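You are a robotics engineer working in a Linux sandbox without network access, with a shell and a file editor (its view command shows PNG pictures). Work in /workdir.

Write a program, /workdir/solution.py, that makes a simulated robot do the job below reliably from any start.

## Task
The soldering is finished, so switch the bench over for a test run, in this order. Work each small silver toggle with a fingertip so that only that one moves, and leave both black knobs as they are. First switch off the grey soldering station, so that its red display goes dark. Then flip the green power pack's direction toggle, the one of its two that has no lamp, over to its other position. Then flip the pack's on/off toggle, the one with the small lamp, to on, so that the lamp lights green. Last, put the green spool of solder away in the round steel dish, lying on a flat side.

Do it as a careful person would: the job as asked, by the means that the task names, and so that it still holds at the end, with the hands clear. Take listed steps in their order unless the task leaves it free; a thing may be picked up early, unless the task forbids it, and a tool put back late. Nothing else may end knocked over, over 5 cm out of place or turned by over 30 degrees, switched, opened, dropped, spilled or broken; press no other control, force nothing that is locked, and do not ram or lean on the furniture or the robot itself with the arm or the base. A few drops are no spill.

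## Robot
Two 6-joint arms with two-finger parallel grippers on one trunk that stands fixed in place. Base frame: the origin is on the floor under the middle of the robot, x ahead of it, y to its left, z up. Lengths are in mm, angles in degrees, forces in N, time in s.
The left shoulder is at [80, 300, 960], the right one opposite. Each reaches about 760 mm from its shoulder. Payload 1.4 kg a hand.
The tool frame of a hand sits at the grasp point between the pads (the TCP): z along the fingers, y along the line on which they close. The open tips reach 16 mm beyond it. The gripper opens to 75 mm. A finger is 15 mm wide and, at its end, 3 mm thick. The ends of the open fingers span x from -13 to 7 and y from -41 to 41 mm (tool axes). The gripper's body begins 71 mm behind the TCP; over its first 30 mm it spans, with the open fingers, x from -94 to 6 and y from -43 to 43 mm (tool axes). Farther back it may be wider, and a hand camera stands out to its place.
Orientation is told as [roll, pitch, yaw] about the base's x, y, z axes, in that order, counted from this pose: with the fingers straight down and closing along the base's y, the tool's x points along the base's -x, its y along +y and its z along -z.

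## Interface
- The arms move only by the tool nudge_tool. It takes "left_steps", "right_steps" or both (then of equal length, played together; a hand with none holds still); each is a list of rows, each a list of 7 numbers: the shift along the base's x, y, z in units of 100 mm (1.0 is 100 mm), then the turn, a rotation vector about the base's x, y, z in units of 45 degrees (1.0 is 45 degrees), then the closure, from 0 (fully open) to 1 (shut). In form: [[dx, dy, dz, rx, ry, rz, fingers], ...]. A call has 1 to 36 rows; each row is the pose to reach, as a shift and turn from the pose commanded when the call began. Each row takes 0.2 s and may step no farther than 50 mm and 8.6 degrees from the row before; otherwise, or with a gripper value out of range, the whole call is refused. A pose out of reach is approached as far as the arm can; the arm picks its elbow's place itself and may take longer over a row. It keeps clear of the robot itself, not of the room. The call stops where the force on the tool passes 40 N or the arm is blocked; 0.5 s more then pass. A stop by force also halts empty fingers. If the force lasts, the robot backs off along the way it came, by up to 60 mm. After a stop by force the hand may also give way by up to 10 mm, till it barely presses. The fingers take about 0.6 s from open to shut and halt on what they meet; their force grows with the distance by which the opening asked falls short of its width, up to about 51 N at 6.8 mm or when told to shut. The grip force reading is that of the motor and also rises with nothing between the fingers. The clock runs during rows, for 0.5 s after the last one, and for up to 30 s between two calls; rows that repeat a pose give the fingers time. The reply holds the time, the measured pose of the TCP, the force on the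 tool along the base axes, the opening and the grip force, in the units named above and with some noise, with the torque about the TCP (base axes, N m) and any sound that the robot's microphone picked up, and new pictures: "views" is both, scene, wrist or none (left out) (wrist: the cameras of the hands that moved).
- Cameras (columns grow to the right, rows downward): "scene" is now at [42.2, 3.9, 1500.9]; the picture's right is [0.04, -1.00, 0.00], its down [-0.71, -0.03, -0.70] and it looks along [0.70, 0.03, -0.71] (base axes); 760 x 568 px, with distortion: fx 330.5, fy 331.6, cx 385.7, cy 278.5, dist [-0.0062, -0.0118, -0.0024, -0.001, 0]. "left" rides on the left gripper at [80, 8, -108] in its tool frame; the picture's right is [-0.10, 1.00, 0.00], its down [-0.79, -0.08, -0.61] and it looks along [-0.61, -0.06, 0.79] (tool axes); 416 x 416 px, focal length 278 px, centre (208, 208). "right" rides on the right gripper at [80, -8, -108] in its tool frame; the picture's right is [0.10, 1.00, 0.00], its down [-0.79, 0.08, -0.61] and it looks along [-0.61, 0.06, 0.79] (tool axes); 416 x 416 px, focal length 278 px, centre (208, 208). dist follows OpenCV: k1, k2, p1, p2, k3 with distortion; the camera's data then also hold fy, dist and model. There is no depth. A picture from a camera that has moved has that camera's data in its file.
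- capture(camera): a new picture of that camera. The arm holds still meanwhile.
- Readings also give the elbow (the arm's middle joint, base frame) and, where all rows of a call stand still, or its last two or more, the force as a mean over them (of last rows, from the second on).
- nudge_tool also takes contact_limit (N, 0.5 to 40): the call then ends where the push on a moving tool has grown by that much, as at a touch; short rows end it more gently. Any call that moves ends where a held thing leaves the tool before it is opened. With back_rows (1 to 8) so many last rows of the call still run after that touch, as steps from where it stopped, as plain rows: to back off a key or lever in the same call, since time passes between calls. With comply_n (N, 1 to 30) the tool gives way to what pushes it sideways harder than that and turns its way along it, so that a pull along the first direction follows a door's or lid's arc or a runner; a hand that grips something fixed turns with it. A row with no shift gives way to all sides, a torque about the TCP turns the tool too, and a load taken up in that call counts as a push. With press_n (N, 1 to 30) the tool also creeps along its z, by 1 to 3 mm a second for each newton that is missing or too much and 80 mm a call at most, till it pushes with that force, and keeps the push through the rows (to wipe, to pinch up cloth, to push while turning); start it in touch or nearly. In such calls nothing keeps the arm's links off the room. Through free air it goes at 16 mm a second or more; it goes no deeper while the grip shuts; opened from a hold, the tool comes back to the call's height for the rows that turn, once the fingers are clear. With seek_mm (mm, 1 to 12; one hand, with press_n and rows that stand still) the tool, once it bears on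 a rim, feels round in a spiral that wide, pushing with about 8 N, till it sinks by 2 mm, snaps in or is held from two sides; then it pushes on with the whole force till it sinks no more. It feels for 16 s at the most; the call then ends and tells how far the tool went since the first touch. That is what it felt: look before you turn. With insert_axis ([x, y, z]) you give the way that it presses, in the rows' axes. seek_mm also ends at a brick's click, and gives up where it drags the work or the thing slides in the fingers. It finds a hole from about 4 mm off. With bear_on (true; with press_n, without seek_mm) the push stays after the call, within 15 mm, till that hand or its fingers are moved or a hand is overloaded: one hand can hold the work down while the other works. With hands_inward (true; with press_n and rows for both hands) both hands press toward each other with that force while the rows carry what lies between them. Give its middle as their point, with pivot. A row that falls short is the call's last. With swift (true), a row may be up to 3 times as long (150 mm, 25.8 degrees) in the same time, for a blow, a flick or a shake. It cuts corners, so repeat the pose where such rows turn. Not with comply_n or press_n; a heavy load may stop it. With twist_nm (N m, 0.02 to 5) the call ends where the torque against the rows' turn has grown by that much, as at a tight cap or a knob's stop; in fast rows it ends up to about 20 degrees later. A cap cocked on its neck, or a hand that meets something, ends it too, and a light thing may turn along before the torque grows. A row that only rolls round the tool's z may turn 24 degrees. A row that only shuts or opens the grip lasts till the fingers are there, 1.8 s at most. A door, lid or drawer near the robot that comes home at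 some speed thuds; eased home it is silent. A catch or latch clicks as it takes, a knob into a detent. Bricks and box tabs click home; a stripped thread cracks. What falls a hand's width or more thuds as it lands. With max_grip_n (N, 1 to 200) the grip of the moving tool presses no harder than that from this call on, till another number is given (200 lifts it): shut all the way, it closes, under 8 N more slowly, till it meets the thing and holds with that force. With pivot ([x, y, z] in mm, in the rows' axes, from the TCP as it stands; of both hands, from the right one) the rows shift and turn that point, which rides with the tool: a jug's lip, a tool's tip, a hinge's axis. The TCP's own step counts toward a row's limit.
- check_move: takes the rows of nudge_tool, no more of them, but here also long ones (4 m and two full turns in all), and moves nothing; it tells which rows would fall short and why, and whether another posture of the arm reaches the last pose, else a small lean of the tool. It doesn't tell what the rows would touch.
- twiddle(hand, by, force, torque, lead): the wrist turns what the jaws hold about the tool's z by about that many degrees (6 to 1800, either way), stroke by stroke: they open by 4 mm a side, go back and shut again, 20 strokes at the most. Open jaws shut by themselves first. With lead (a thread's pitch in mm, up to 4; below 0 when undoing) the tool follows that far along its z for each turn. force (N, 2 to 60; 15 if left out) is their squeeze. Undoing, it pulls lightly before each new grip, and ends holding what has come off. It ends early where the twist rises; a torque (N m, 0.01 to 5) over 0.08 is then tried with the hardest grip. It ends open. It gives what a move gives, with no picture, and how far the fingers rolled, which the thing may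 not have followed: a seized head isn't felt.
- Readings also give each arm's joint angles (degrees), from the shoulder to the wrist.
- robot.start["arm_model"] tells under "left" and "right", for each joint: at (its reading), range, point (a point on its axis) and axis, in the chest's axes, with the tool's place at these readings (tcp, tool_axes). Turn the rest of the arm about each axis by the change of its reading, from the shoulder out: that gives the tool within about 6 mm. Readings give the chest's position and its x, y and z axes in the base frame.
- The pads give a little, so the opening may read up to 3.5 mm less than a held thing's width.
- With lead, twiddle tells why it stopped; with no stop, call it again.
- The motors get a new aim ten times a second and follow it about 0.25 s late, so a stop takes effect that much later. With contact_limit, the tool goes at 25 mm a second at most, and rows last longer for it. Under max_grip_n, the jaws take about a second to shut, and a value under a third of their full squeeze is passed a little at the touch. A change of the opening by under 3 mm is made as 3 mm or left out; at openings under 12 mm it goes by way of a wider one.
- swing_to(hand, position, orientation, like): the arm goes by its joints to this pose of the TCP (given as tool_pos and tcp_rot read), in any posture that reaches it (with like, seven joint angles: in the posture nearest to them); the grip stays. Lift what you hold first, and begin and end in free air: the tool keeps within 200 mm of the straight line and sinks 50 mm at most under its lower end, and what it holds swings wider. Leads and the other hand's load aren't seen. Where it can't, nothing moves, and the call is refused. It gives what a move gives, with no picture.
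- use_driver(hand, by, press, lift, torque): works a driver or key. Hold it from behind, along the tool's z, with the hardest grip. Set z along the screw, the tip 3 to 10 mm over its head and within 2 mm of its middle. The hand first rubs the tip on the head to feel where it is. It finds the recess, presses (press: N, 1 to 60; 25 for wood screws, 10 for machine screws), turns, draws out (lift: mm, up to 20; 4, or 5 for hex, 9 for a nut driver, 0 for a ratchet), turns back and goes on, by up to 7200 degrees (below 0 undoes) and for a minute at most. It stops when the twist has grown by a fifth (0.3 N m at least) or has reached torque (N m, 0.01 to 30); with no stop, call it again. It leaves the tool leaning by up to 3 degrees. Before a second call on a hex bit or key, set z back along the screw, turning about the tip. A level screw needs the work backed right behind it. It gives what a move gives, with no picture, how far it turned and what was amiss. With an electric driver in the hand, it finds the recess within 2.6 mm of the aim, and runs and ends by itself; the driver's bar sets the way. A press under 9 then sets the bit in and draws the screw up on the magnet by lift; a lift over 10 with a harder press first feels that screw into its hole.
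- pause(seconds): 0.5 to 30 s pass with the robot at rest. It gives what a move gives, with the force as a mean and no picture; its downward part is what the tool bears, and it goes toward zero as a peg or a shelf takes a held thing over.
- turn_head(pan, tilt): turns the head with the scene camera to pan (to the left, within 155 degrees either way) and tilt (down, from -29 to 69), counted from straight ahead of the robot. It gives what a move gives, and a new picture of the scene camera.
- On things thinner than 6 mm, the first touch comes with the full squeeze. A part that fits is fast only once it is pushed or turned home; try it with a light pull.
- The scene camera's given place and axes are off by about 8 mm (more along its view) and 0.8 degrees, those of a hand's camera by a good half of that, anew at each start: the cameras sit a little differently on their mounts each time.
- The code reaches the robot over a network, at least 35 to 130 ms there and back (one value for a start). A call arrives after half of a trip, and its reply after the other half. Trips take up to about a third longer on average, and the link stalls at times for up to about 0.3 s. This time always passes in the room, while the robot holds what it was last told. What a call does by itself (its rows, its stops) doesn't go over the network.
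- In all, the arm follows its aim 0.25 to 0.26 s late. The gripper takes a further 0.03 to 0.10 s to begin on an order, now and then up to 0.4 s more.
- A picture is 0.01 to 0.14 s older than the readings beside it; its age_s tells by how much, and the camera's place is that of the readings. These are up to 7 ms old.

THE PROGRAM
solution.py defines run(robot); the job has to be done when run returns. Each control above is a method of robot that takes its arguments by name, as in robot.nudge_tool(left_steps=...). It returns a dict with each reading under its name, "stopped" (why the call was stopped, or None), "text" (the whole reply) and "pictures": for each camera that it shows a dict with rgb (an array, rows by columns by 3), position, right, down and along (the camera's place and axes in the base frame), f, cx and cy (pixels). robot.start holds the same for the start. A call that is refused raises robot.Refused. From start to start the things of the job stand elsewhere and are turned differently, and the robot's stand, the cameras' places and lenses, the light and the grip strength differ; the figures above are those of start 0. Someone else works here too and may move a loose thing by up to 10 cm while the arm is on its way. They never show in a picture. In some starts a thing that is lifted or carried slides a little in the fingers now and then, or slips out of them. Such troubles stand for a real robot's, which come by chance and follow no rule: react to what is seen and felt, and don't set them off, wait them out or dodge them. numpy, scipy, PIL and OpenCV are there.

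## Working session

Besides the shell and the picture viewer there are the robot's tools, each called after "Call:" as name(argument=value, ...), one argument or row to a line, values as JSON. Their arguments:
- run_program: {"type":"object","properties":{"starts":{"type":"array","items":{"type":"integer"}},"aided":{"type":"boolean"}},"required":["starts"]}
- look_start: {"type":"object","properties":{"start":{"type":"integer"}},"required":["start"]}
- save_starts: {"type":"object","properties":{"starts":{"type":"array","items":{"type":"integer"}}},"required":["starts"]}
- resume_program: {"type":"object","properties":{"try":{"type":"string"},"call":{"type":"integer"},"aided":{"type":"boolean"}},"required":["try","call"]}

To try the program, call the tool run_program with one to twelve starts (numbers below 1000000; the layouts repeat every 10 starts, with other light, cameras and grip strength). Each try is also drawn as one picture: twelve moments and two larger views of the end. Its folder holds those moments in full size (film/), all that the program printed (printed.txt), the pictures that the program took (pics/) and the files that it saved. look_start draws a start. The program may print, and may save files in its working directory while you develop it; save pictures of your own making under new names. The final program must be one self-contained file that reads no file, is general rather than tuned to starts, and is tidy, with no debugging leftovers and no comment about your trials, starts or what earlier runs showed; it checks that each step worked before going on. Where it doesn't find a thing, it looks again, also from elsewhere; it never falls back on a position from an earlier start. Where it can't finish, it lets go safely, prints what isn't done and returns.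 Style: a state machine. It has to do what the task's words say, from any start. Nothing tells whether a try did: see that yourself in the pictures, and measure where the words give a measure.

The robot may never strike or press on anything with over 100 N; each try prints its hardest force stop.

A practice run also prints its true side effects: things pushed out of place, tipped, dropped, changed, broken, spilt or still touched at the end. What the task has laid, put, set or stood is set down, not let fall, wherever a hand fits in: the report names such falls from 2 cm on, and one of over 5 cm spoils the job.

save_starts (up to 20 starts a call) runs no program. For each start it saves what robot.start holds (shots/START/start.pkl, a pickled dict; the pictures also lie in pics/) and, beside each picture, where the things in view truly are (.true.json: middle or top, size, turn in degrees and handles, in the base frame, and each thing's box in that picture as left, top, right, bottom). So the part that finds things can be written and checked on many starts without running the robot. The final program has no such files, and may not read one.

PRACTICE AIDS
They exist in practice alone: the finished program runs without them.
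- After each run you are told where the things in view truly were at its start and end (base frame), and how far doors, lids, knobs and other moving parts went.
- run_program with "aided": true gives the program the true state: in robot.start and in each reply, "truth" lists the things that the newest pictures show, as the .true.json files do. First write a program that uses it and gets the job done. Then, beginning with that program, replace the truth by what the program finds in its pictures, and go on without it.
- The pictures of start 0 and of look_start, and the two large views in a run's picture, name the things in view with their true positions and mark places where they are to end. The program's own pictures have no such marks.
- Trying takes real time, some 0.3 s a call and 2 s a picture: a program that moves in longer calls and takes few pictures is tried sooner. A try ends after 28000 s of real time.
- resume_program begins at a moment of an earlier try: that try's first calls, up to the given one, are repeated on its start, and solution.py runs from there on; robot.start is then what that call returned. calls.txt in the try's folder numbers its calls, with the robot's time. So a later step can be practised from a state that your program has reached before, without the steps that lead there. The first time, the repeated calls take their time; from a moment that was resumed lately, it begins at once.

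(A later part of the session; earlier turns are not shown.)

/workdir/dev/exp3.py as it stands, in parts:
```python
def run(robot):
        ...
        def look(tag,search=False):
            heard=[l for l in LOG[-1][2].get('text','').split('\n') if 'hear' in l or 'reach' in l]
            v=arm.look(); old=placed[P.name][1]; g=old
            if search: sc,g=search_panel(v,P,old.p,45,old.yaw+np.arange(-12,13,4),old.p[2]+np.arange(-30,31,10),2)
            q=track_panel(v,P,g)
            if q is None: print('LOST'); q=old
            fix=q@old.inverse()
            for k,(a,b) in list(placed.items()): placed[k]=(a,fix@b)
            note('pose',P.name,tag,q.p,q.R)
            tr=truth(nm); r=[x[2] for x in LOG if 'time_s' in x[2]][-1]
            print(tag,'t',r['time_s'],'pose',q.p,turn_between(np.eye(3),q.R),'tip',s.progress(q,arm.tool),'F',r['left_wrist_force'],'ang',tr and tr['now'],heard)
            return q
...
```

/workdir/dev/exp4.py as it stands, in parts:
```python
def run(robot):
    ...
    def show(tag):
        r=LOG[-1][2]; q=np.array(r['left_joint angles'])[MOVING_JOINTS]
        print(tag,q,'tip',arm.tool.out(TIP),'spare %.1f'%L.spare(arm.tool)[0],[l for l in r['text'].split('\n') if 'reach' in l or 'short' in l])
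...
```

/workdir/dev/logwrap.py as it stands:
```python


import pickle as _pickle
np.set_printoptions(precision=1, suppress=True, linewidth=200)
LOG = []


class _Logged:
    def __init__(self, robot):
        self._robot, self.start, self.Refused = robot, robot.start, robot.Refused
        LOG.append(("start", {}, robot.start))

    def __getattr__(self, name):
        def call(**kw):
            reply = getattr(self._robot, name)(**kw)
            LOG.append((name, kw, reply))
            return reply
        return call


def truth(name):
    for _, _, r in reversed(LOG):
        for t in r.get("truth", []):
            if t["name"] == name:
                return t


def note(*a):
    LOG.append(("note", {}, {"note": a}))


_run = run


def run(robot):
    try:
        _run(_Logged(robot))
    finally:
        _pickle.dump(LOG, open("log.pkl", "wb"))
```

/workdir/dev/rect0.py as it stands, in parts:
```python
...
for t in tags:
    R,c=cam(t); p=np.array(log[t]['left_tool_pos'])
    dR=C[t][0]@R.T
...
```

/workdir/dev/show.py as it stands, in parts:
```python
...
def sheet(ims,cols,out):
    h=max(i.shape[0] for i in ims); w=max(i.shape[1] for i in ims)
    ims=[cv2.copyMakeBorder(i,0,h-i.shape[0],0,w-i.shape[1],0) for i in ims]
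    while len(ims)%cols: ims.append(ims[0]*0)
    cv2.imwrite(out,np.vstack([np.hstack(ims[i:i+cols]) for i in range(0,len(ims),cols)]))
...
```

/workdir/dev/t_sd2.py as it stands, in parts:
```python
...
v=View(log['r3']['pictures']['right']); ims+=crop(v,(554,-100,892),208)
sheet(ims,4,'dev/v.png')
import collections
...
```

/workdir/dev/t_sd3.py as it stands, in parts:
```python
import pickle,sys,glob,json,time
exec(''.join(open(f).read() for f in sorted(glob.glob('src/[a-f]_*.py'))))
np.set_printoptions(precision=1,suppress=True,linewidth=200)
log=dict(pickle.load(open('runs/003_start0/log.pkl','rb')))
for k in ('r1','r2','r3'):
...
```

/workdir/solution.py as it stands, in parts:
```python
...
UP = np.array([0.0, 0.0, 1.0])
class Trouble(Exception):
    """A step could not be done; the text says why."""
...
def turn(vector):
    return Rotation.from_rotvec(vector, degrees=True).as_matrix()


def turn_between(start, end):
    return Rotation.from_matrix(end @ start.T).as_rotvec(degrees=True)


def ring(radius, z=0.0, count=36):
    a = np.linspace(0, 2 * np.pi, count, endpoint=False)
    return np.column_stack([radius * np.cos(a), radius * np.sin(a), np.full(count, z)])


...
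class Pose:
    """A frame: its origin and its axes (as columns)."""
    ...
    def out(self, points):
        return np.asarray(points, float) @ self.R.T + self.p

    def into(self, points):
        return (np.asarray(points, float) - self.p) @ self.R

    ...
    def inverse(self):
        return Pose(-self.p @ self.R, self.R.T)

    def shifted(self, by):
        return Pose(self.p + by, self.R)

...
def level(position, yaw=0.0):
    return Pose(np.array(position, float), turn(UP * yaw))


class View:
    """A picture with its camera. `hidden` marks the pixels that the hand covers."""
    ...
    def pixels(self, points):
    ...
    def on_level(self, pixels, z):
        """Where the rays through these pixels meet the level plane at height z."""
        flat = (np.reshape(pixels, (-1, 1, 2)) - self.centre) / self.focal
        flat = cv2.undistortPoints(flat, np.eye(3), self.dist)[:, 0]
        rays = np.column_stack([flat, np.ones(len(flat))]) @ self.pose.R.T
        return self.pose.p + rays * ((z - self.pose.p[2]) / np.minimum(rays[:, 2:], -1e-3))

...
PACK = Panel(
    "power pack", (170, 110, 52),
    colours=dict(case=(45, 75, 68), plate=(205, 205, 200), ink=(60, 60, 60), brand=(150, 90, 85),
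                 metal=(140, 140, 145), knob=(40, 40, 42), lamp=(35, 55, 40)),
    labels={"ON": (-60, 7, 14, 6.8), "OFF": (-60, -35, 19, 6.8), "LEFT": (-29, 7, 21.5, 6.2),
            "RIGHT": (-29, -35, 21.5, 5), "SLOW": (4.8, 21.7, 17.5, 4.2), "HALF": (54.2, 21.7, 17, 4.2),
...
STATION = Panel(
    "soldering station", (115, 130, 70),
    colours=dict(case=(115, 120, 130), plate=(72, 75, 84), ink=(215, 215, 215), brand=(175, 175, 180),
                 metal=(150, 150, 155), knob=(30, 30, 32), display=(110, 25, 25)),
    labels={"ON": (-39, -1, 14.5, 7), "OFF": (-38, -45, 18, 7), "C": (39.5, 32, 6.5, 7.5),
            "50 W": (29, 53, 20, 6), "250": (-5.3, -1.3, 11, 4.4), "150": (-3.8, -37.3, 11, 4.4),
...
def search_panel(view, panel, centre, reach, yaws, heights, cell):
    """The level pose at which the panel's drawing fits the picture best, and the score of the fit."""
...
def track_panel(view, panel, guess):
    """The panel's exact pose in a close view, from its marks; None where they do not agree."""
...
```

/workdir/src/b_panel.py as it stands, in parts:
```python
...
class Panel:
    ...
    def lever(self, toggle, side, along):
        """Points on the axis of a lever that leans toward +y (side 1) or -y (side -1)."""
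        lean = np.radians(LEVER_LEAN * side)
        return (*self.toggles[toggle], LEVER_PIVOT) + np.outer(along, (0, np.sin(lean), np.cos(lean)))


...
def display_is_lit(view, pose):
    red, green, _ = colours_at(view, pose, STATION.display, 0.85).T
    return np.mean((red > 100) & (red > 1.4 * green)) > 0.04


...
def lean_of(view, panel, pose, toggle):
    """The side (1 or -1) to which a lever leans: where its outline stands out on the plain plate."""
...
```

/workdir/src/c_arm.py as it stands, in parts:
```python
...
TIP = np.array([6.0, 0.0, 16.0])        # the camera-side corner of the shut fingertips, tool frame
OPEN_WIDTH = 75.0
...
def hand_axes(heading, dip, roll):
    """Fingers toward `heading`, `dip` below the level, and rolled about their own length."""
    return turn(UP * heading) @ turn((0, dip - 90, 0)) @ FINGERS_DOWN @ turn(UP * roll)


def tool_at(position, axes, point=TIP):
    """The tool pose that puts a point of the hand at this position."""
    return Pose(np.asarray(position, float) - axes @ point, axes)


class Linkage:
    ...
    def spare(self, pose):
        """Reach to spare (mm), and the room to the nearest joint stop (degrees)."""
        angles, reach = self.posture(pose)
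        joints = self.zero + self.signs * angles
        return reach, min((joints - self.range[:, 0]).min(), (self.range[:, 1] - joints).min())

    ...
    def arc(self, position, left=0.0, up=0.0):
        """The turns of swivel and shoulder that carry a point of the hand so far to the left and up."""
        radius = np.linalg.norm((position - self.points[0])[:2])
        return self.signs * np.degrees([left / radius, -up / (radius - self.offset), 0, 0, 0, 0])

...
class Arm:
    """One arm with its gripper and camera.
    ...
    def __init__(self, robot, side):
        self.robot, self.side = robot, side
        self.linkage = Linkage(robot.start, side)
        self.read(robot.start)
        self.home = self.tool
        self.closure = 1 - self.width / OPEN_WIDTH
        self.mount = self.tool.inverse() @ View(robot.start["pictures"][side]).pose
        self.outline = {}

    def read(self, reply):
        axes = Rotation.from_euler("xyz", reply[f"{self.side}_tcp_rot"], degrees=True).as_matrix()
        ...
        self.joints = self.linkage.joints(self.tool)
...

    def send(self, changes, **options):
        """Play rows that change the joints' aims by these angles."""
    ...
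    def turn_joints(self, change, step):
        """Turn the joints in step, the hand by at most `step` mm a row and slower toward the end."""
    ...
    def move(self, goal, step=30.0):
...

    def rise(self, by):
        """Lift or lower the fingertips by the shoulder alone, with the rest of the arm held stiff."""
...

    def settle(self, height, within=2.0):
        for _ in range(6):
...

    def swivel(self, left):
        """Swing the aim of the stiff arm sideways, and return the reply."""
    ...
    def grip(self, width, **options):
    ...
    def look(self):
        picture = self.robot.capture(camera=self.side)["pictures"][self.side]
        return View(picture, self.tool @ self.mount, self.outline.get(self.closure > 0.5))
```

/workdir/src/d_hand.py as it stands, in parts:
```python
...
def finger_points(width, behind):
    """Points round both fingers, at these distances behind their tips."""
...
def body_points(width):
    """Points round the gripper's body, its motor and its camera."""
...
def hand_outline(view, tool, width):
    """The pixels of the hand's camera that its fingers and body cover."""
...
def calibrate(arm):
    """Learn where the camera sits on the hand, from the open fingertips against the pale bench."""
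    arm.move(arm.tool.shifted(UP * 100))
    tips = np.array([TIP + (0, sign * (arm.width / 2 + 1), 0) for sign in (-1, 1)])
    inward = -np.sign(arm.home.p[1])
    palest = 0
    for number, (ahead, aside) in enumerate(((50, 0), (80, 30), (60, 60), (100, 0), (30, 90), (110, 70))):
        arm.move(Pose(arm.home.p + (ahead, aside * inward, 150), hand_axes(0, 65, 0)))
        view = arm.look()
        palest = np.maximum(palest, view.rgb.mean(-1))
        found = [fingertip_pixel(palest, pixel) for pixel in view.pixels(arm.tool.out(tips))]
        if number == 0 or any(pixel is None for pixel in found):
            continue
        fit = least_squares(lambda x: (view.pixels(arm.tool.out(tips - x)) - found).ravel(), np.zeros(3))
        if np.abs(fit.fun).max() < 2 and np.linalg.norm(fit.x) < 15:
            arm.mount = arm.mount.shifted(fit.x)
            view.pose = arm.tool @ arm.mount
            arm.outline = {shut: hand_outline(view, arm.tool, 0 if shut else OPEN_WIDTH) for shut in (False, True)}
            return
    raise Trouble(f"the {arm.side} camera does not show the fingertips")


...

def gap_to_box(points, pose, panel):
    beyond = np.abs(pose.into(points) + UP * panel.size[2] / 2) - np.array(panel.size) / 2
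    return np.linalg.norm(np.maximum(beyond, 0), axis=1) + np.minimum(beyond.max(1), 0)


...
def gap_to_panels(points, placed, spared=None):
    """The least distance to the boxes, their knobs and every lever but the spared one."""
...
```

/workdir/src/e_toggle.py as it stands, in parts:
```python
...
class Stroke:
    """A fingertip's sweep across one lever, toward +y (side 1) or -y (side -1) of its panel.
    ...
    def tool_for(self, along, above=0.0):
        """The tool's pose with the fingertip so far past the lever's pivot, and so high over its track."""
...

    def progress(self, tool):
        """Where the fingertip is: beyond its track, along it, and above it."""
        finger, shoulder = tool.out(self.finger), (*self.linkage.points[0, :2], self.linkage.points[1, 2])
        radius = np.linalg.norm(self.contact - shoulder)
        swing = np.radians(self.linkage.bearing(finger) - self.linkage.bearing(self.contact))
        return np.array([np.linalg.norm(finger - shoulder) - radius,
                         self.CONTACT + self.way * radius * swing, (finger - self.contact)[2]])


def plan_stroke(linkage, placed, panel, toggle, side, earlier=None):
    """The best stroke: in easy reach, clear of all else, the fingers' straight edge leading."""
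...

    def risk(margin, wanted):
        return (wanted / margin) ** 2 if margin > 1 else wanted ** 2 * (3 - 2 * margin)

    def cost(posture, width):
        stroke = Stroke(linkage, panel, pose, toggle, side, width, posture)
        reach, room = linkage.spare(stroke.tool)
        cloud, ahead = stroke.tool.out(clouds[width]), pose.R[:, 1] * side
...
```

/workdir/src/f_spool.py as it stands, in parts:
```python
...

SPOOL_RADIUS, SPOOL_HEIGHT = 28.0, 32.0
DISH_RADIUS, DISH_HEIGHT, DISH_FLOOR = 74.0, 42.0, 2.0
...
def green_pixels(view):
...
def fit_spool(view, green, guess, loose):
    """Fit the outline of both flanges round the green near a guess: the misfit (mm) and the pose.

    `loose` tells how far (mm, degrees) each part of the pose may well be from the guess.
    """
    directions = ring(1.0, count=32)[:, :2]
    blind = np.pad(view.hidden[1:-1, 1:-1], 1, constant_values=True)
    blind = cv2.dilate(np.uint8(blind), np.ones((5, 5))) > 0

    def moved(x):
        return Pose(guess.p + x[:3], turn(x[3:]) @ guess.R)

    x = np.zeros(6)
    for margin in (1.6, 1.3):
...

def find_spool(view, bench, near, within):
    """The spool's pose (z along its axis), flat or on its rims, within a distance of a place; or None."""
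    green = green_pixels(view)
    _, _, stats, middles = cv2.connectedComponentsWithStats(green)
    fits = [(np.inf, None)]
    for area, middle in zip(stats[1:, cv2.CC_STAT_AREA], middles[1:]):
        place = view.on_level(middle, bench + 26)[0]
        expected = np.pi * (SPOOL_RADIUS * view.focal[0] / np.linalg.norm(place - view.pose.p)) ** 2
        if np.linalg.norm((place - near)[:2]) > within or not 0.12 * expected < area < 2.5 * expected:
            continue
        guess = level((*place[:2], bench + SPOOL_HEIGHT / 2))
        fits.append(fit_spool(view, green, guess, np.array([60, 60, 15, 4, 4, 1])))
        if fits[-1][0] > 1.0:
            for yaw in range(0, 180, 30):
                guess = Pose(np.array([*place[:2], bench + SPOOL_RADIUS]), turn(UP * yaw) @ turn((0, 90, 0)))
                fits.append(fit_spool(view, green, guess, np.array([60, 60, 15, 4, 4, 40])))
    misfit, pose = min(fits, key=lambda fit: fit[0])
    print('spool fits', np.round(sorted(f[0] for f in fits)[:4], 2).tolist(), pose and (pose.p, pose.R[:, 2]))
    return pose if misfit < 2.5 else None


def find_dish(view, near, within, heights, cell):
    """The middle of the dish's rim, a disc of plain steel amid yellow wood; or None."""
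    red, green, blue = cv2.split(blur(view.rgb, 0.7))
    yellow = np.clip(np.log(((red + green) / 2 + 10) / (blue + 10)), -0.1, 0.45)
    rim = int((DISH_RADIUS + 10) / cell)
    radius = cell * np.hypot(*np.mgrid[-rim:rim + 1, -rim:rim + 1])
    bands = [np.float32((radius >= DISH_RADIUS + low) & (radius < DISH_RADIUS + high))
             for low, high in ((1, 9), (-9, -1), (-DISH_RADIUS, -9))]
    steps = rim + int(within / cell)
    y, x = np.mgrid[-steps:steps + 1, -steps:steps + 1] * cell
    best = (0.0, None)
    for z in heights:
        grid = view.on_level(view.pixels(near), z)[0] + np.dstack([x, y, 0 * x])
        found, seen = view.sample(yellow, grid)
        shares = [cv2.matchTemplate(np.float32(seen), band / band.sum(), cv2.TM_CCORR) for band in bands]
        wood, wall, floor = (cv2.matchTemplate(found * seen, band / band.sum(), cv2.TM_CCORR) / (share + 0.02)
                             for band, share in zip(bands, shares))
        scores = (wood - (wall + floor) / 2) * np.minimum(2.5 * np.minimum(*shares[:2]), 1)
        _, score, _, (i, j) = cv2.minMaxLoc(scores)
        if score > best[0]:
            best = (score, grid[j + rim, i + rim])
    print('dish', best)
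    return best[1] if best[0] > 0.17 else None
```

```bash
cd /workdir && python3 - <<'EOF'
s=open('src/f_spool.py').read()
s=s.replace("SPOOL_RADIUS, SPOOL_HEIGHT = 28.0, 32.0","SPOOL_RADIUS, SPOOL_HEIGHT = 25.0, 28.0")
a=s.index("def find_spool("); b=s.index("def find_dish(")
s=s[:a]+'''def green_spots(view, green, bench):
    """Places on the bench with a green patch of about a flange's size, the likeliest first."""
    _, _, stats, middles = cv2.connectedComponentsWithStats(green)
    spots = []
    for area, middle in zip(stats[1:, cv2.CC_STAT_AREA], middles[1:]):
        place = view.on_level(middle, bench + SPOOL_RADIUS)[0]
        share = area / max(cv2.contourArea(np.float32(view.pixels(place + ring(SPOOL_RADIUS)))), 1)
        if 0.2 < share < 3:
            spots.append((abs(np.log(share)), place))
    return [place for _, place in sorted(spots, key=lambda spot: spot[0])]


def find_spool(view, bench, near, within):
    """The spool's pose (z along its axis), flat or on its rims, in a close view; or None."""
    green = green_pixels(view)
    fits = [(np.inf, None)]
    for place in green_spots(view, green, bench):
        if np.linalg.norm((place - near)[:2]) > within:
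            continue
        guess = level((*place[:2], bench + SPOOL_HEIGHT / 2))
        fits.append(fit_spool(view, green, guess, np.array([60, 60, 15, 4, 4, 1])))
        if min(misfit for misfit, _ in fits) < 1.0:
            break
        for yaw in range(0, 180, 30):
            guess = Pose(place, turn(UP * yaw) @ turn((0, 90, 0)))
            fits.append(fit_spool(view, green, guess, np.array([60, 60, 15, 4, 4, 40])))
    misfit, pose = min(fits, key=lambda fit: fit[0])
    print('spool fits', np.round(sorted(f[0] for f in fits)[:4], 2).tolist(), pose and (pose.p, pose.R[:, 2]))
    return pose if misfit < 2.0 else None


'''+s[b:]
s=s.replace("best[0] > 0.17","best[0] > 0.11")
s+='''

def plan_hand(linkage, point, dips, obstacles):
    """The pose with the grasp point here, the jaws level, that best keeps clear of the obstacles."""
    cloud = np.vstack([finger_points(OPEN_WIDTH, np.arange(0, 71, 10)), body_points(OPEN_WIDTH)])
    bearing, best = linkage.bearing(point), (np.inf, None)
    for aside, dip in product(range(-60, 61, 5), dips):
        tool = Pose(point, hand_axes(bearing + aside, dip, 0))
        reach, room = np.min([linkage.spare(tool.shifted(UP * up)) for up in (0, 70)], axis=0)
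        if reach > 2 and room > 3:
            gap = obstacles(tool.out(cloud))
            cost = risk(reach, 8) + risk(room, 5) + risk(gap, 12) + (aside / 45) ** 2 + (max(dips) - dip) / 25
            if cost < best[0]:
                best = (cost, tool); info = (aside, dip, reach, room, gap, cost)
    if best[0] > 100:
        raise Trouble("the hand cannot get there")
    print('plan_hand', np.array(info))
    return best[1]
'''
open('src/f_spool.py','w').write(s)
s=open('src/e_toggle.py').read()
s=s.replace('''    def risk(margin, wanted):
        return (wanted / margin) ** 2 if margin > 1 else wanted ** 2 * (3 - 2 * margin)

''','')
open('src/e_toggle.py','w').write(s)
s=open('src/d_hand.py').read()
s=s.replace('''def gap_to_box(''','''def risk(margin, wanted):
    """A cost that is 1 at the wanted margin and rises steeply below it."""
    return (wanted / margin) ** 2 if margin > 1 else wanted ** 2 * (3 - 2 * margin)


def gap_to_box(''')
open('src/d_hand.py','w').write(s)
EOF
cat > src/g_job.py <<'EOF'


# ---------------------------------------------------------------- the job

@dataclass
class Switch:
    """One toggle to flip, toward +y (side 1) or -y (side -1) of its panel; side 0 is not yet known."""
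    task: str
    panel: Panel
    toggle: str
    side: int
    is_done: callable


class Job:
    """A state machine: each state is a method that returns the next state, or None at the end."""
    HEAD_AIMS = ((0, 42), (-20, 48), (20, 48), (0, 30), (-40, 42))
    MOST_SETBACKS = 6

    def __init__(self, robot):
        self.robot = robot
        self.left, self.right = Arm(robot, "left"), Arm(robot, "right")
        self.switches = [
            Switch("switch off the soldering station", STATION, "power", -1,
                   lambda view, pose: not display_is_lit(view, pose)),
            Switch("flip the direction toggle", PACK, "direction", 0, self.direction_is_flipped),
            Switch("switch on the power pack", PACK, "power", 1, lamp_is_lit)]
        self.placed = {}            # each panel with its level pose
        self.setbacks = 0
        self.stowed = False

    def run(self):
        state = self.survey_panels
        while state:
            try:
                print('STATE', state.__name__, now())
                state = state()
            except (Trouble, self.robot.Refused) as trouble:
                print(f"{state.__name__}: {trouble}")
                self.setbacks += 1
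                state = self.recover if state != self.give_up else None
        for task in [switch.task for switch in self.switches] + ["put the spool in the dish"] * (not self.stowed):
            print(f"Not done: {task}")

    def scenes(self):
        for number in range(len(self.HEAD_AIMS)):
            pan, tilt = self.HEAD_AIMS[(number + self.setbacks) % len(self.HEAD_AIMS)]
            yield View(self.robot.turn_head(pan=pan, tilt=tilt)["pictures"]["scene"])

    @property
    def bench(self):
        return self.placed[PACK.name][1].p[2] - PACK.size[2]

    # -------- the toggles

    def survey_panels(self):
        for view in self.scenes():
            heights = np.array([850, 900, 950])
            for panel in (PACK, STATION):
                _, rough = search_panel(view, panel, np.array([650, 0, 900]), 420, range(0, 360, 10), heights, 4)
                score, pose = search_panel(view, panel, rough.p, 30, rough.yaw + np.arange(-8, 9, 2),
                                           rough.p[2] + np.arange(-40, 41, 10) * (panel is PACK), 2)
                print('scene', panel.name, score, pose.p, pose.yaw)
                if score < 0.4:
                    break
                self.placed[panel.name] = (panel, pose)
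                heights = [self.bench + STATION.size[2]]
            else:
                return self.inspect_switch
        raise Trouble("the power pack and the soldering station are not both in sight")

    def look_at_panel(self, search):
        """A picture from the left hand, and the exact pose in it of the present switch's panel."""
        view, panel = self.left.look(), self.switches[0].panel
        pose = None if search else track_panel(view, panel, self.close[panel.name][1])
        if pose is None:
            guess = self.close[panel.name][1]
            score, rough = search_panel(view, panel, guess.p, 70, guess.yaw + np.arange(-12, 13, 4),
                                        guess.p[2] + np.arange(-50, 41, 10), 2)
            pose = track_panel(view, panel, rough)
            print('search', score, rough.p)
        if pose is None:
            raise Trouble(f"the hand's camera does not find the {panel.name}")
        fix = pose @ self.close[panel.name][1].inverse()
        self.close = {name: (other, fix @ place) for name, (other, place) in self.close.items()}
        note('pose', panel.name, pose.p, pose.R); print('pose', pose.p, turn_between(np.eye(3), pose.R))
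        return view, pose

    def direction_is_flipped(self, view, pose):
        switch, lean = self.switches[0], lean_of(view, PACK, pose, "direction")
        switch.side = switch.side or -lean
        return lean == switch.side

    def inspect_switch(self):
        arm, switch = self.left, self.switches[0]
        if not arm.calibrated:
            calibrate(arm)
        short, over, dip, roll = switch.panel.vantage
        middle = self.placed[switch.panel.name][1].p
        bearing = arm.linkage.bearing(middle)
        arm.closure = 0.0
        arm.move(tool_at(middle + turn(UP * bearing) @ (-short, 0, over), hand_axes(bearing, dip, roll)))
        self.close = dict(self.placed)
        view, pose = self.look_at_panel(search=True)
        self.placed = {name: (panel, place.shifted(pose.p - middle)) for name, (panel, place) in self.placed.items()}
        self.stroke = None
        if not switch.is_done(view, pose):
            self.strokes += 1
            if self.strokes > 5:
                raise Trouble("the toggle does not go over")
            return self.hover_over_toggle
        self.switches.pop(0)
        self.setbacks = self.strokes = 0
        return self.inspect_switch if self.switches else self.survey_spool

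    strokes = 0

    def replan(self):
        switch = self.switches[0]
        self.stroke = plan_stroke(self.left.linkage, self.close, switch.panel, switch.toggle, switch.side, self.stroke)
        print('  plan', np.array(self.stroke.info), 'progress', self.stroke.progress(self.left.tool))
        return self.stroke

    def hover_over_toggle(self):
        arm, stroke = self.left, self.replan()
        arm.closure = 1 - stroke.width / OPEN_WIDTH
        arm.move(stroke.tool_for(stroke.START, above=45))
        for number in range(6):
            self.look_at_panel(search=False)
            stroke = self.replan()
            beyond, along, above = stroke.progress(arm.tool)
            if number and abs(beyond) < 1.8 and abs(along - stroke.START) < 4:
                return self.lower_finger
            arm.move(stroke.tool_for(stroke.START, above=28), step=10)
        raise Trouble("the fingertip does not come to its place over the toggle")

    def lower_finger(self):
        arm, switch, stroke = self.left, self.switches[0], self.stroke
        for _ in range(3):
            arm.settle(arm.tool.out(TIP)[2] - stroke.progress(arm.tool)[2])
            _, pose = self.look_at_panel(search=False)
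            stroke = Stroke(arm.linkage, switch.panel, pose, switch.toggle, switch.side, stroke.width, stroke.posture)
            beyond, along, above = stroke.progress(arm.tool)
            print('  progress', stroke.progress(arm.tool))
            if abs(above) < 3:
                break
        if abs(beyond) > 3.5 or along > stroke.START + 8 or abs(above) > 4.5:
            raise Trouble("the fingertip is not beside the lever")
        self.stroke = stroke
        return self.sweep

    def sweep(self):
        """Push until the toggle clicks, ease off, and lift the finger out."""
        arm, stroke = self.left, self.stroke
        start = aimed = stroke.progress(arm.tool)[1]
        for aim in (19, 24, 29):
            reply = arm.swivel(stroke.way * (aim - aimed))
            aimed = aim
            print('  sweep', aim, stroke.progress(arm.tool), reply['left_wrist_force'], 'click' in reply['text'])
            if "click" in reply["text"] or reply["stopped"] or stroke.progress(arm.tool)[1] > stroke.END:
                break
        arm.swivel(stroke.way * (stroke.progress(arm.tool)[1] - aimed - 6))
        print('  eased', stroke.progress(arm.tool))
        arm.rise(50)
        return self.inspect_switch

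    # -------- the spool

    def survey_spool(self):
        for arm in (self.left, self.right):
            park(arm)
        for view in self.scenes():
            self.dish = find_dish(view, np.array([620, -100, self.bench + DISH_HEIGHT]), 400,
                                  [self.bench + DISH_HEIGHT], 4)
            spots = [place for place in green_spots(view, green_pixels(view), self.bench)
                     if gap_to_panels(place[None], self.placed.values()) > 30
                     and np.linalg.norm(place - self.right.linkage.points[1]) < 850]
            print('spots', spots)
            if spots and self.dish is not None:
                self.spool = level(spots[0] - UP * (SPOOL_RADIUS - SPOOL_HEIGHT / 2))
                return self.approach_spool
        raise Trouble("the spool and the dish are not both in sight")

    def obstacles(self, points, floor):
        rim = self.dish + ring(DISH_RADIUS, count=60)
        to_rim = np.linalg.norm((points[:, None] - rim)[..., :2], axis=2).min(1)
        to_dish = np.hypot(to_rim, np.maximum(points[:, 2] - self.dish[2], 0)).min()
        return min(to_dish, gap_to_panels(points, self.placed.values()), points[-120:, 2].min() - floor)

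    def plan_grasp(self):
        floor = self.spool.p[2] - SPOOL_HEIGHT / 2
        return plan_hand(self.right.linkage, self.spool.p + UP * 9, np.arange(30, 69, 2),
                         lambda points: self.obstacles(points, floor))

    def approach_spool(self):
        arm = self.right
        if not arm.calibrated:
            calibrate(arm)
        grasp = self.plan_grasp()
        arm.move(grasp.shifted(UP * 90 - turn(UP * arm.linkage.bearing(grasp.p))[:, 0] * 30))
        for number in range(5):
            view = arm.look()
            self.spool = find_spool(view, self.spool.p[2] - SPOOL_HEIGHT / 2, self.spool.p, 160)
            if self.spool is None:
                raise Trouble("the hand's camera does not find the spool")
            grasp = self.plan_grasp()
            print('  off', grasp.p - arm.tool.p, turn_between(arm.tool.R, grasp.R))
            if np.linalg.norm((grasp.p - arm.tool.p)[:2]) < 5 and np.linalg.norm(turn_between(arm.tool.R, grasp.R)) < 8:
                self.grasp = Pose(grasp.p, arm.tool.R)
                return self.grip_spool
            arm.move(grasp.shifted(UP * 55), step=15)
        raise Trouble("the hand does not come to its place over the spool")

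    def grip_spool(self):
        arm = self.right
        arm.move(self.grasp.shifted(UP * 7), step=10)
        spool = find_spool(arm.look(), self.spool.p[2] - SPOOL_HEIGHT / 2, self.spool.p, 40)
        print('  in jaws', spool and arm.tool.into(spool.p), self.grasp.p - arm.tool.p)
        arm.settle(self.grasp.out(TIP)[2])
        arm.grip(0)
        print('  width', arm.width, self.grasp.p - arm.tool.p)
        arm.look()
        self.held = arm.tool.inverse() @ self.spool
        return self.carry_spool

    def carry_spool(self):
        arm = self.right
        dip = np.degrees(np.arcsin(-self.grasp.R[2, 2]))
        floor = self.spool.p[2] - SPOOL_HEIGHT / 2
        self.dish = np.array([*self.dish[:2], floor + DISH_HEIGHT])
        lift = DISH_HEIGHT + 22
        arm.move(arm.tool.shifted(UP * lift), step=12)
        arm.settle(self.grasp.out(TIP)[2] + lift, 5)
        print('  lifted', arm.width, arm.tool.p - self.grasp.p); arm.look()
        for number in range(4):
            goal = plan_hand(arm.linkage, np.array([*self.dish[:2], self.grasp.p[2] + DISH_FLOOR]), [dip],
                             lambda points: self.obstacles(points, floor))
            print('  off', goal.p - arm.tool.p)
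            if number and np.linalg.norm((goal.p - arm.tool.p)[:2]) < 8:
                break
            start, end = arm.tool, goal.shifted(UP * lift)
            legs = int(np.linalg.norm(end.p - start.p) / 90) + 1
            for k in np.linspace(0, 1, legs + 1)[1:]:
                arm.move(Pose(start.p + k * (end.p - start.p), turn(k * turn_between(start.R, end.R)) @ start.R), 20)
                print('  leg', arm.width, arm.tool.p - end.p)
            dish = find_dish(arm.look(), self.dish, 110, self.dish[2] + np.arange(-15, 16, 5), 2)
            if dish is not None:
                self.dish = dish
        self.goal = goal
        return self.set_down

    def set_down(self):
        arm = self.right
        arm.move(self.goal.shifted(UP * 15), step=10)
        print('  low', arm.tool.p - self.goal.p, arm.width)
        for k in range(7):
            before = arm.tool.p[2]
            reply = arm.send(np.outer([0.5, 1], arm.linkage.arc(arm.tool.p, up=-6)))
            print('  down', arm.tool.p - self.goal.p, arm.width, reply['right_wrist_force'])
        arm.look()
        arm.send(np.outer([0.5, 1], arm.linkage.arc(arm.tool.p, up=10)))
        arm.grip(OPEN_WIDTH)
        print('  open', arm.tool.p - self.goal.p, arm.width)
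        arm.move(arm.tool.shifted(UP * 70), step=12)
        view = arm.look()
        find_spool(view, self.goal.p[2] - 23, self.goal.p, 80)
        find_dish(view, self.dish, 110, self.dish[2] + np.arange(-15, 16, 5), 2)
        park(arm)
        self.stowed = True

    def recover(self):
        return None

    def give_up(self):
        return None


def park(arm):
    """Raise the open hand, and swing it out of the head's view."""
    outward = np.sign(arm.home.p[1])
    arm.closure = 0.0
    if arm.tool.p[2] < arm.home.p[2] + 90:
        arm.move(arm.tool.shifted(UP * (arm.home.p[2] + 100 - arm.tool.p[2])))
    arm.move(Pose(arm.home.p + (0, 0, 130), hand_axes(0, 75, 0)))
    if outward < 0:
        arm.turn_joints(arm.linkage.arc(arm.tool.p, left=-230), 30)


def run(robot):
    Job(robot).run()
EOF
python3 - <<'EOF'
s=open('/workdir/src/c_arm.py').read()
s=s.replace("        self.outline = {}\n","        self.calibrated = False\n")
s=s.replace("""        return View(picture, self.tool @ self.mount, self.outline.get(self.closure > 0.5))
""","""        view = View(picture, self.tool @ self.mount)
        view.hidden = hand_outline(view, self.tool, self.width)
        return view
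""")
open('/workdir/src/c_arm.py','w').write(s)
s=open('/workdir/src/d_hand.py').read()
a=s.index("            view.pose = arm.tool @ arm.mount"); b=s.index("            return\n    raise Trouble(f\"the {arm.side} camera")
s=s[:a]+"            arm.calibrated = True\n            print('mount', fit.x, fit.fun, number); note('mount', arm.side, arm.mount.p, arm.mount.R)\n"+s[b:]
s=s.replace("    arm.move(arm.tool.shifted(UP * 100))\n","    arm.move(arm.tool.shifted(UP * max(0, arm.home.p[2] + 100 - arm.tool.p[2])))\n")
open('/workdir/src/d_hand.py','w').write(s)
s=open('/workdir/dev/logwrap.py').read()
s=s.replace("def note(*a):","def now():\n    return [x[2] for x in LOG if 'time_s' in x[2]][-1]['time_s']\n\n\ndef note(*a):")
open('/workdir/dev/logwrap.py','w').write(s)
EOF
cat > build.sh <<'EOF'
cd /workdir; cat src/[a-g]_*.py dev/logwrap.py > solution.py; python3 -c "import solution"
EOF
sh build.sh; cat dev/t_scene.py | head -30
```

```text
import pickle,json,sys,time,glob
exec(open('src/a_head.py').read()+open('src/b_panel.py').read())
np.set_printoptions(precision=1,suppress=True,linewidth=200)
for s in range(20):
    d=pickle.load(open(f'shots/{s}/start.pkl','rb'))
    T={t['name']:t for t in json.load(open(f'shots/{s}/pics/000_scene.true.json'))['things']}
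    v=View(d['pictures']['scene']); t0=time.time()
    sc,p=search_panel(v,PACK,np.array([650,0,900.]),420,np.arange(-180,180,10),[850,900,950],4)
    sc2,p2=search_panel(v,PACK,p.p,20,p.yaw+np.arange(-8,9,2),p.p[2]+np.arange(-48,49,8),2)
    z=p2.p[2]+18
    sc3,p3=search_panel(v,STATION,np.array([650,0,z]),420,np.arange(-180,180,10),[z],4)
    sc4,p4=search_panel(v,STATION,p3.p,20,p3.yaw+np.arange(-12,13,2),[z],2)
    y=T['power pack']['centre'][1]
    print(s,'%.2f %.2f'%(sc,sc2),p2.p-(640,y,902),round(p2.yaw),'| %.2f %.2f'%(sc3,sc4),p4.p-(835,y+20,920),round(p4.yaw),'%.1fs'%(time.time()-t0))
```

Call:
run_program(
  starts=[2,3],
  aided=true,
)

```text
start 2: the program ran to its end; ended at 124 s after 62 calls; force stops 0; side effects: none; picture: runs/010_start2/film.png
truly, at the start (base frame, mm): direction switch middle [611.0, 42.0, 914.0], turned to -0.0 degrees (shut 0.0, open 40.0); power pack switch middle [580.0, 42.0, 914.0], turned to -0.0 degrees (shut 0.0, open 40.0); spool of solder middle [740.0, -391.0, 866.0], turned 128.0 degrees; parts dish top [553.0, -203.0, 864.0], turned -169.0 degrees; power pack cord middle [538.0, 298.0, 863.0]; steel parts dish middle [553.0, -203.0, 871.0], turned -169.0 degrees; power pack plug middle [520.0, 448.0, 960.0], turned 0.0 degrees; soldering station plug middle [630.0, 448.0, 960.0], turned 0.0 degrees; soldering station cord middle [690.0, 303.0, 862.0]; red feeder wire middle [546.0, 3.0, 854.0]; steel gluing weight middle [700.0, -150.0, 860.0], turned 0.0 degrees; black feeder wire middle [568.0, -4.0, 854.0]; power pack middle [640.0, 60.0, 876.0], turned 0.0 degrees; throttle knob middle [670.0, 58.0, 911.0], turned to 0.0 degrees (shut 0.0, open 270.0); brown box van middle [700.0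, -69.0, 869.0], turned 0.0 degrees; medium track section middle [780.0, -215.0, 851.0], turned 0.0 degrees
truly, at the end (base frame, mm): soldering station switch middle [797.0, 53.0, 932.0], turned to 0.0 degrees (shut 0.0, open 40.0); direction switch middle [611.0, 50.0, 914.0], turned to 40.0 degrees (shut 0.0, open 40.0); power pack switch middle [580.0, 50.0, 914.0], turned to 40.0 degrees (shut 0.0, open 40.0); spool of solder middle [740.0, -391.0, 866.0], turned 128.0 degrees; parts dish top [553.0, -203.0, 864.0], turned -169.0 degrees; steel parts dish middle [553.0, -203.0, 871.0], turned -169.0 degrees; power pack cord middle [538.0, 298.0, 863.0]; steel gluing weight middle [700.0, -150.0, 860.0], turned 0.0 degrees; red feeder wire middle [546.0, 3.0, 854.0]; black feeder wire middle [568.0, -4.0, 854.0]; soldering station cord middle [690.0, 303.0, 862.0]; brown box van middle [700.0, -69.0, 869.0], turned 0.0 degrees; power pack middle [640.0, 60.0, 876.0], turned 0.0 degrees; medium track section middle [780.0, -215.0, 851.0], turned 0.0 degrees; throttle knob middle [670.0, 58.0, 911.0], turned to 0.0 degrees (shut 0.0, open 270.0)
truly, parts that move: direction switch turns from 0 (shut) to 40 (open) degrees: -0 at the start, -0 to 40 on the way, 40 at the end; power pack switch turns from 0 (shut) to 40 (open) degrees: -0 at the start, -0 to 40 on the way, 40 at the end; throttle knob turns from 0 (shut) to 270 (open) degrees: 0 at the start, 0 to 0 on the way, 0 at the end; temperature knob turns from 0 (shut) to 270 (open) degrees: 0 at the start, 0 to 0 on the way, 0 at the end; soldering station switch turns from 0 (shut) to 40 (open) degrees: 40 at the start, -0 to 40 on the way, 0 at the end
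] [-4.5  2.2  1.3]
  plan [ 75.   15.8   2.6 -94.8   4.2   6.1   5.   22.5   1.   50.7   1.8] progress [ -0.6 -18.4  26.5]
STATE lower_finger 24.2
pose [847.4  75.2 915.6] [-4.9  2.4  1.9]
  progress [ -0.1 -16.3   1.8]
STATE sweep 27.0
  sweep 19 [0.2 7.7 5. ] [-5.6, 3.3, 1.0] True
  eased [0.6 5.3 6.5]
STATE inspect_switch 35.2
search 0.47535327076911926 [861.4  84.5 898.3]
pose [845.4  81.1 910.9] [-2.3  2.8  3.8]
STATE inspect_switch 38.1
search 0.5135419964790344 [640.5  58.6 922.9]
pose [647.8  56.5 916.2] [-2.1 -0.5  4.7]
lean direction {-1: 19.269436802478193, 1: 6.366429999056789}
STATE hover_over_toggle 44.0
  plan [ 0.  13.1 48.5 70.3  6.2  9.2 15.4 39.8  1.  76.4  0.7] progress [-32.6  34.4  66.3]
search 0.39414238929748535 [635.1  60.7 896.2]
pose [637.   60.6 893.3] [-1.2  0.9  4.2]
  plan [ 0.  14.7 52.6 73.8  6.2  9.9 16.8 41.1  1.  85.9  0.6] progress [  8.8 -17.3  50.8]
pose [636.9  64.  894. ] [-1.2  1.1  4.4]
  plan [ 0.  14.7 52.9 74.   6.2  9.9 16.8 41.1  1.  86.5  0.6] progress [  0.9 -22.5  22.7]
STATE lower_finger 52.0
pose [637.6  65.2 894.5] [-0.8  0.7  4.6]
  progress [  0.8 -23.    0.2]
STATE sweep 56.8
  sweep 19 [ 2.1 14.9  3.2] [0.6, -0.2, 0.8] True
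  eased [ 1.5 11.7  1.9]
STATE inspect_switch 65.1
search 0.48143818974494934 [643.1  60.3 896.2]
pose [642.9  61.3 897.7] [-1.2  2.1  4.9]
lean direction {-1: 1.6689150713051961, 1: 18.25602115312619}
STATE inspect_switch 69.1
search 0.473971426486969 [637.9  61.4 887.7]
pose [637.9  62.1 889. ] [-0.5  3.1  4.8]
STATE hover_over_toggle 71.8
  plan [ 0.  29.5 47.3 88.9  6.1 20.7 39.  52.3  1.  90.2  0.3] progress [-9.7 39.7 73.8]
pose [638.1  65.4 893.8] [-1.7  0.2  4. ]
  plan [ 0.  27.1 48.6 87.1  6.1 21.7 41.2 52.1  1.  90.5  0.3] progress [  2.1 -22.2  39.3]
pose [639.2  68.7 894.1] [-1.6  0.3  4.4]
  plan [ 0.  27.2 48.5 87.2  6.1 21.6 41.1 52.1  1.  90.4  0.3] progress [ -0.5 -22.7  32.7]
STATE lower_finger 79.7
pose [639.5  69.7 894.6] [-1.2 -0.1  4.4]
  progress [ -0.5 -23.6  -1.4]
STATE sweep 86.6
  sweep 19 [2.8 9.4 0.1] [1.6, -3.5, 1.1] True
  eased [ 2.1  4.1 -0.9]
STATE inspect_switch 95.5
search 0.5303394794464111 [642.8  62.7 899. ]
pose [644.5  62.8 898.5] [-0.9  1.8  4.9]
STATE survey_spool 99.7
dish (0.16958928108215332, array([ 556. , -196. ,  888.5]))
spots [array([ 742.4, -396.2,  871.5])]
STATE approach_spool 113.6
mount [ 2.  -0.5 -0.7] [ 0.  -0.1 -0.   0.1] 2
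approach_spool: the hand cannot get there
STATE recover 123.6
Not done: put the spool in the dish

start 3: the program ran to its end; ended at 3 s after 2 calls; force stops 0; side effects: none; picture: runs/010_start3/film.png
truly, at the start (base frame, mm): power pack switch middle [580.0, 142.0, 914.0], turned to -0.0 degrees (shut 0.0, open 40.0); spool of solder middle [535.0, -202.0, 866.0], turned -103.0 degrees; parts dish top [570.0, -75.0, 864.0], turned 0.0 degrees; power pack cord middle [538.0, 398.0, 863.0]; red feeder wire middle [546.0, 103.0, 854.0]; black feeder wire middle [568.0, 96.0, 854.0]; power pack middle [640.0, 160.0, 876.0], turned 0.0 degrees; steel parts dish middle [570.0, -75.0, 871.0], turned 0.0 degrees; throttle knob middle [670.0, 158.0, 911.0], turned to 0.0 degrees (shut 0.0, open 270.0); soldering station cord middle [690.0, 403.0, 862.0]; soldering station plug middle [630.0, 548.0, 960.0], turned 0.0 degrees; steel gluing weight middle [700.0, -50.0, 860.0], turned 0.0 degrees; brown box van middle [700.0, 31.0, 869.0], turned 0.0 degrees; medium track section middle [780.0, -115.0, 851.0], turned 0.0 degrees
truly, at the end (base frame, mm): power pack switch middle [580.0, 142.0, 914.0], turned to -0.0 degrees (shut 0.0, open 40.0); spool of solder middle [535.0, -202.0, 866.0], turned -103.0 degrees; parts dish top [570.0, -75.0, 864.0], turned 0.0 degrees; power pack cord middle [538.0, 398.0, 863.0]; red feeder wire middle [546.0, 103.0, 854.0]; black feeder wire middle [568.0, 96.0, 854.0]; power pack middle [640.0, 160.0, 876.0], turned 0.0 degrees; steel parts dish middle [570.0, -75.0, 871.0], turned 0.0 degrees; throttle knob middle [670.0, 158.0, 911.0], turned to 0.0 degrees (shut 0.0, open 270.0); soldering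 station cord middle [690.0, 403.0, 862.0]; soldering station plug middle [630.0, 548.0, 960.0], turned 0.0 degrees; steel gluing weight middle [700.0, -50.0, 860.0], turned 0.0 degrees; brown box van middle [700.0, 31.0, 869.0], turned 0.0 degrees; medium track section middle [780.0, -115.0, 851.0], turned 0.0 degrees
truly, parts that move: power pack switch turns from 0 (shut) to 40 (open) degrees: -0 at the start, -0 to -0 on the way, -0 at the end; throttle knob turns from 0 (shut) to 270 (open) degrees: 0 at the start, 0 to 0 on the way, 0 at the end
STATE survey_panels 0.0
scene power pack 0.6862021684646606 [628.2 155.3 910. ] 0.0
scene soldering station 0.5966132879257202 [820.1 173.9 928. ] 0.0
STATE inspect_switch 1.1
inspect_switch: -0.0013333333333331865 is not a number from 0 to 1
STATE recover 1.1
Not done: switch off the soldering station
Not done: flip the direction toggle
Not done: switch on the power pack
Not done: put the spool in the dish
```

```bash
cd /workdir && cat > dev/t_look.py <<'EOF'
import pickle,sys,glob
sys.path.insert(0,'dev'); from show import sheet
exec(''.join(open(f).read() for f in sorted(glob.glob('src/[a-f]_*.py'))))
np.set_printoptions(precision=1,suppress=True,linewidth=200)
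log=pickle.load(open(sys.argv[1]+'/log.pkl','rb')); st=log[0][2]
class R: start=st
arm=Arm(R,'left'); m0=arm.mount; ims=[]
for n,kw,r in log[1:]:
    if 'left_tool_pos' in r: arm.read(r); t=r['time_s']; last=r
    if n=='capture' and 'left' in r['pictures']:
        pic=r['pictures']['left']; v=View(pic); w=arm.tool@m0
        print(t,'cam',v.pose.p,'diff',v.pose.p-w.p,turn_between(w.R,v.pose.R),np.array(last['left_joint angles']))
    if n=='note':
        a=r['note']
        if a[0]=='mount' and a[1]=='left': arm.mount=Pose(a[2],a[3])
        if a[0]=='pose':
            P=PACK if a[1]==PACK.name else STATION; pose=Pose(a[2],a[3]); print('     pose',pose.p,turn_between(np.eye(3),pose.R))
            v=View(pic,arm.tool@arm.mount); im=cv2.resize(np.uint8(v.rgb[:,:,::-1]),None,fx=1,fy=1)
            for u in v.pixels(pose.out([(m[0],m[1],0) for m in P.marks])): cv2.circle(im,np.int32(u*16),32,(0,0,255),-1,shift=4)
            for tg in P.toggles:
                for sd in (-1,1): cv2.polylines(im,[np.int32(16*v.pixels(pose.out(P.lever(tg,sd,[0,19.5]))))],False,(0,255,0),1,shift=4)
            im=im[::-1,::-1].copy(); cv2.putText(im,'t%.0f'%t,(5,20),0,.6,(0,0,255),2); ims.append(im)
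idx=[int(a) for a in sys.argv[2:]] or range(len(ims))
sheet([ims[i] for i in idx],4,'dev/v.png')
EOF
python3 dev/t_look.py runs/010_start2 0 1 3 5 6 8 9 10
```

```text
8.0 cam [ 331.3  311.1 1100. ] diff [-0.1 -0.   0.1] [ 0.1 -0.   0. ] [-0.6 12.6  0.  77.9 64.2 89.7 -0.7]
10.2 cam [ 363.5  280.4 1097.2] diff [-0.2  0.4  0.1] [ 0.1 -0.  -0. ] [ 3.8 20.9  0.  67.8 66.5 91.4  3.7]
12.4 cam [ 340.7  249.9 1099. ] diff [-0.2  0.2  0.2] [ 0. -0. -0.] [ 8.9 16.3  0.  73.5 65.6 93.9  8. ]
17.4 cam [ 599.    69.4 1106.2] diff [-0.8 -0.2 -1.2] [0.2 0.  0.1] [ 10.8  42.8   0.   62.1  12.4  85.6 102.3]
     pose [842.5  79.  908.3] [-2.4  3.   3.5]
21.3 cam [ 695.4    3.5 1016.4] diff [-0.9 -0.7 -1.4] [0.1 0.  0.2] [ 16.7  75.4   0.   30.2 -14.2 105.5  95. ]
     pose [847.4  73.  915.9] [-4.1  2.   1.3]
24.2 cam [695.3   1.3 998.3] diff [-0.5 -0.  -1.5] [ 0.2 -0.   0.1] [ 16.9  77.1   0.   31.8 -18.9 105.3  94.6]
     pose [846.8  72.8 916. ] [-4.5  2.2  1.3]
27.0 cam [696.5   0.7 977.2] diff [-1.  -0.2 -1.1] [0.1 0.  0.1] [ 16.9  79.3   0.   30.9 -18.2 105.3  94.7]
     pose [847.4  75.2 915.6] [-4.9  2.4  1.9]
38.1 cam [ 638.7   62.  1067.2] diff [-0.9  0.  -1.2] [ 0.2 -0.   0.1] [ 10.9  55.8   0.   48.   13.1  86.  102.9]
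     pose [845.4  81.1 910.9] [-2.3  2.8  3.8]
44.0 cam [ 492.2  136.4 1034.5] diff [ 1.  -0.3 -4.4] [0.3 0.4 0. ] [21.5 57.9  0.  17.1 64.4 89.6  0.1]
     pose [647.8  56.5 916.2] [-2.1 -0.5  4.7]
48.8 cam [ 539.7  108.1 1029.5] diff [-0.2 -0.8  0.1] [ 0. -0.  0.] [ 34.6  53.6   0.   41.7  42.5 105.9 -53.3]
     pose [637.   60.6 893.3] [-1.2  0.9  4.2]
52.0 cam [ 540.4  111.2 1011.8] diff [ 0.6  0.  -0.1] [0.  0.  0.1] [ 34.5  54.6   0.   43.6  44.3 104.  -55.4]
     pose [636.9  64.  894. ] [-1.2  1.1  4.4]
56.8 cam [540.9 109.6 993. ] diff [-0.1 -1.2 -0.1] [ 0.   0.  -0.1] [ 34.5  56.3   0.   44.7  43.4 104.  -55.4]
     pose [637.6  65.2 894.5] [-0.8  0.7  4.6]
69.1 cam [ 480.9  132.  1043.2] diff [-0.2 -0.  -0.8] [0.1 0.1 0. ] [22.7 55.4  0.  20.8 64.5 90.4 -0.1]
     pose [642.9  61.3 897.7] [-1.2  2.1  4.9]
71.8 cam [ 481.3  134.3 1029.8] diff [ 0.1  0.5 -1. ] [0.2 0.3 0. ] [22.3 57.1  0.  20.9 65.3 90.   0.2]
     pose [637.9  62.1 889. ] [-0.5  3.1  4.8]
77.0 cam [ 497.9   95.9 1029.6] diff [ 0.  -1.   0.4] [ 0.1 -0.   0. ] [ 39.5  46.4   0.   59.   35.6 116.1 -55.8]
     pose [638.1  65.4 893.8] [-1.7  0.2  4. ]
79.7 cam [ 499.6   99.8 1025.7] diff [ 0.2 -0.9  0.1] [ 0.1 -0.  -0.1] [ 39.   46.5   0.   59.5  36.3 115.  -56.1]
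     pose [639.2  68.7 894.1] [-1.6  0.3  4.4]
86.6 cam [501.8  98.1 997.9] diff [ 0.2 -0.8  0.2] [ 0. -0. -0.] [ 39.   49.7   0.   60.1  35.9 114.8 -56.2]
     pose [639.5  69.7 894.6] [-1.2 -0.1  4.4]
99.7 cam [ 476.   135.1 1026.6] diff [-0.5 -0.1 -0.9] [0.2 0.2 0. ] [22.5 55.9  0.  24.2 65.1 90.3  0.1]
     pose [644.5  62.8 898.5] [-0.9  1.8  4.9]
```

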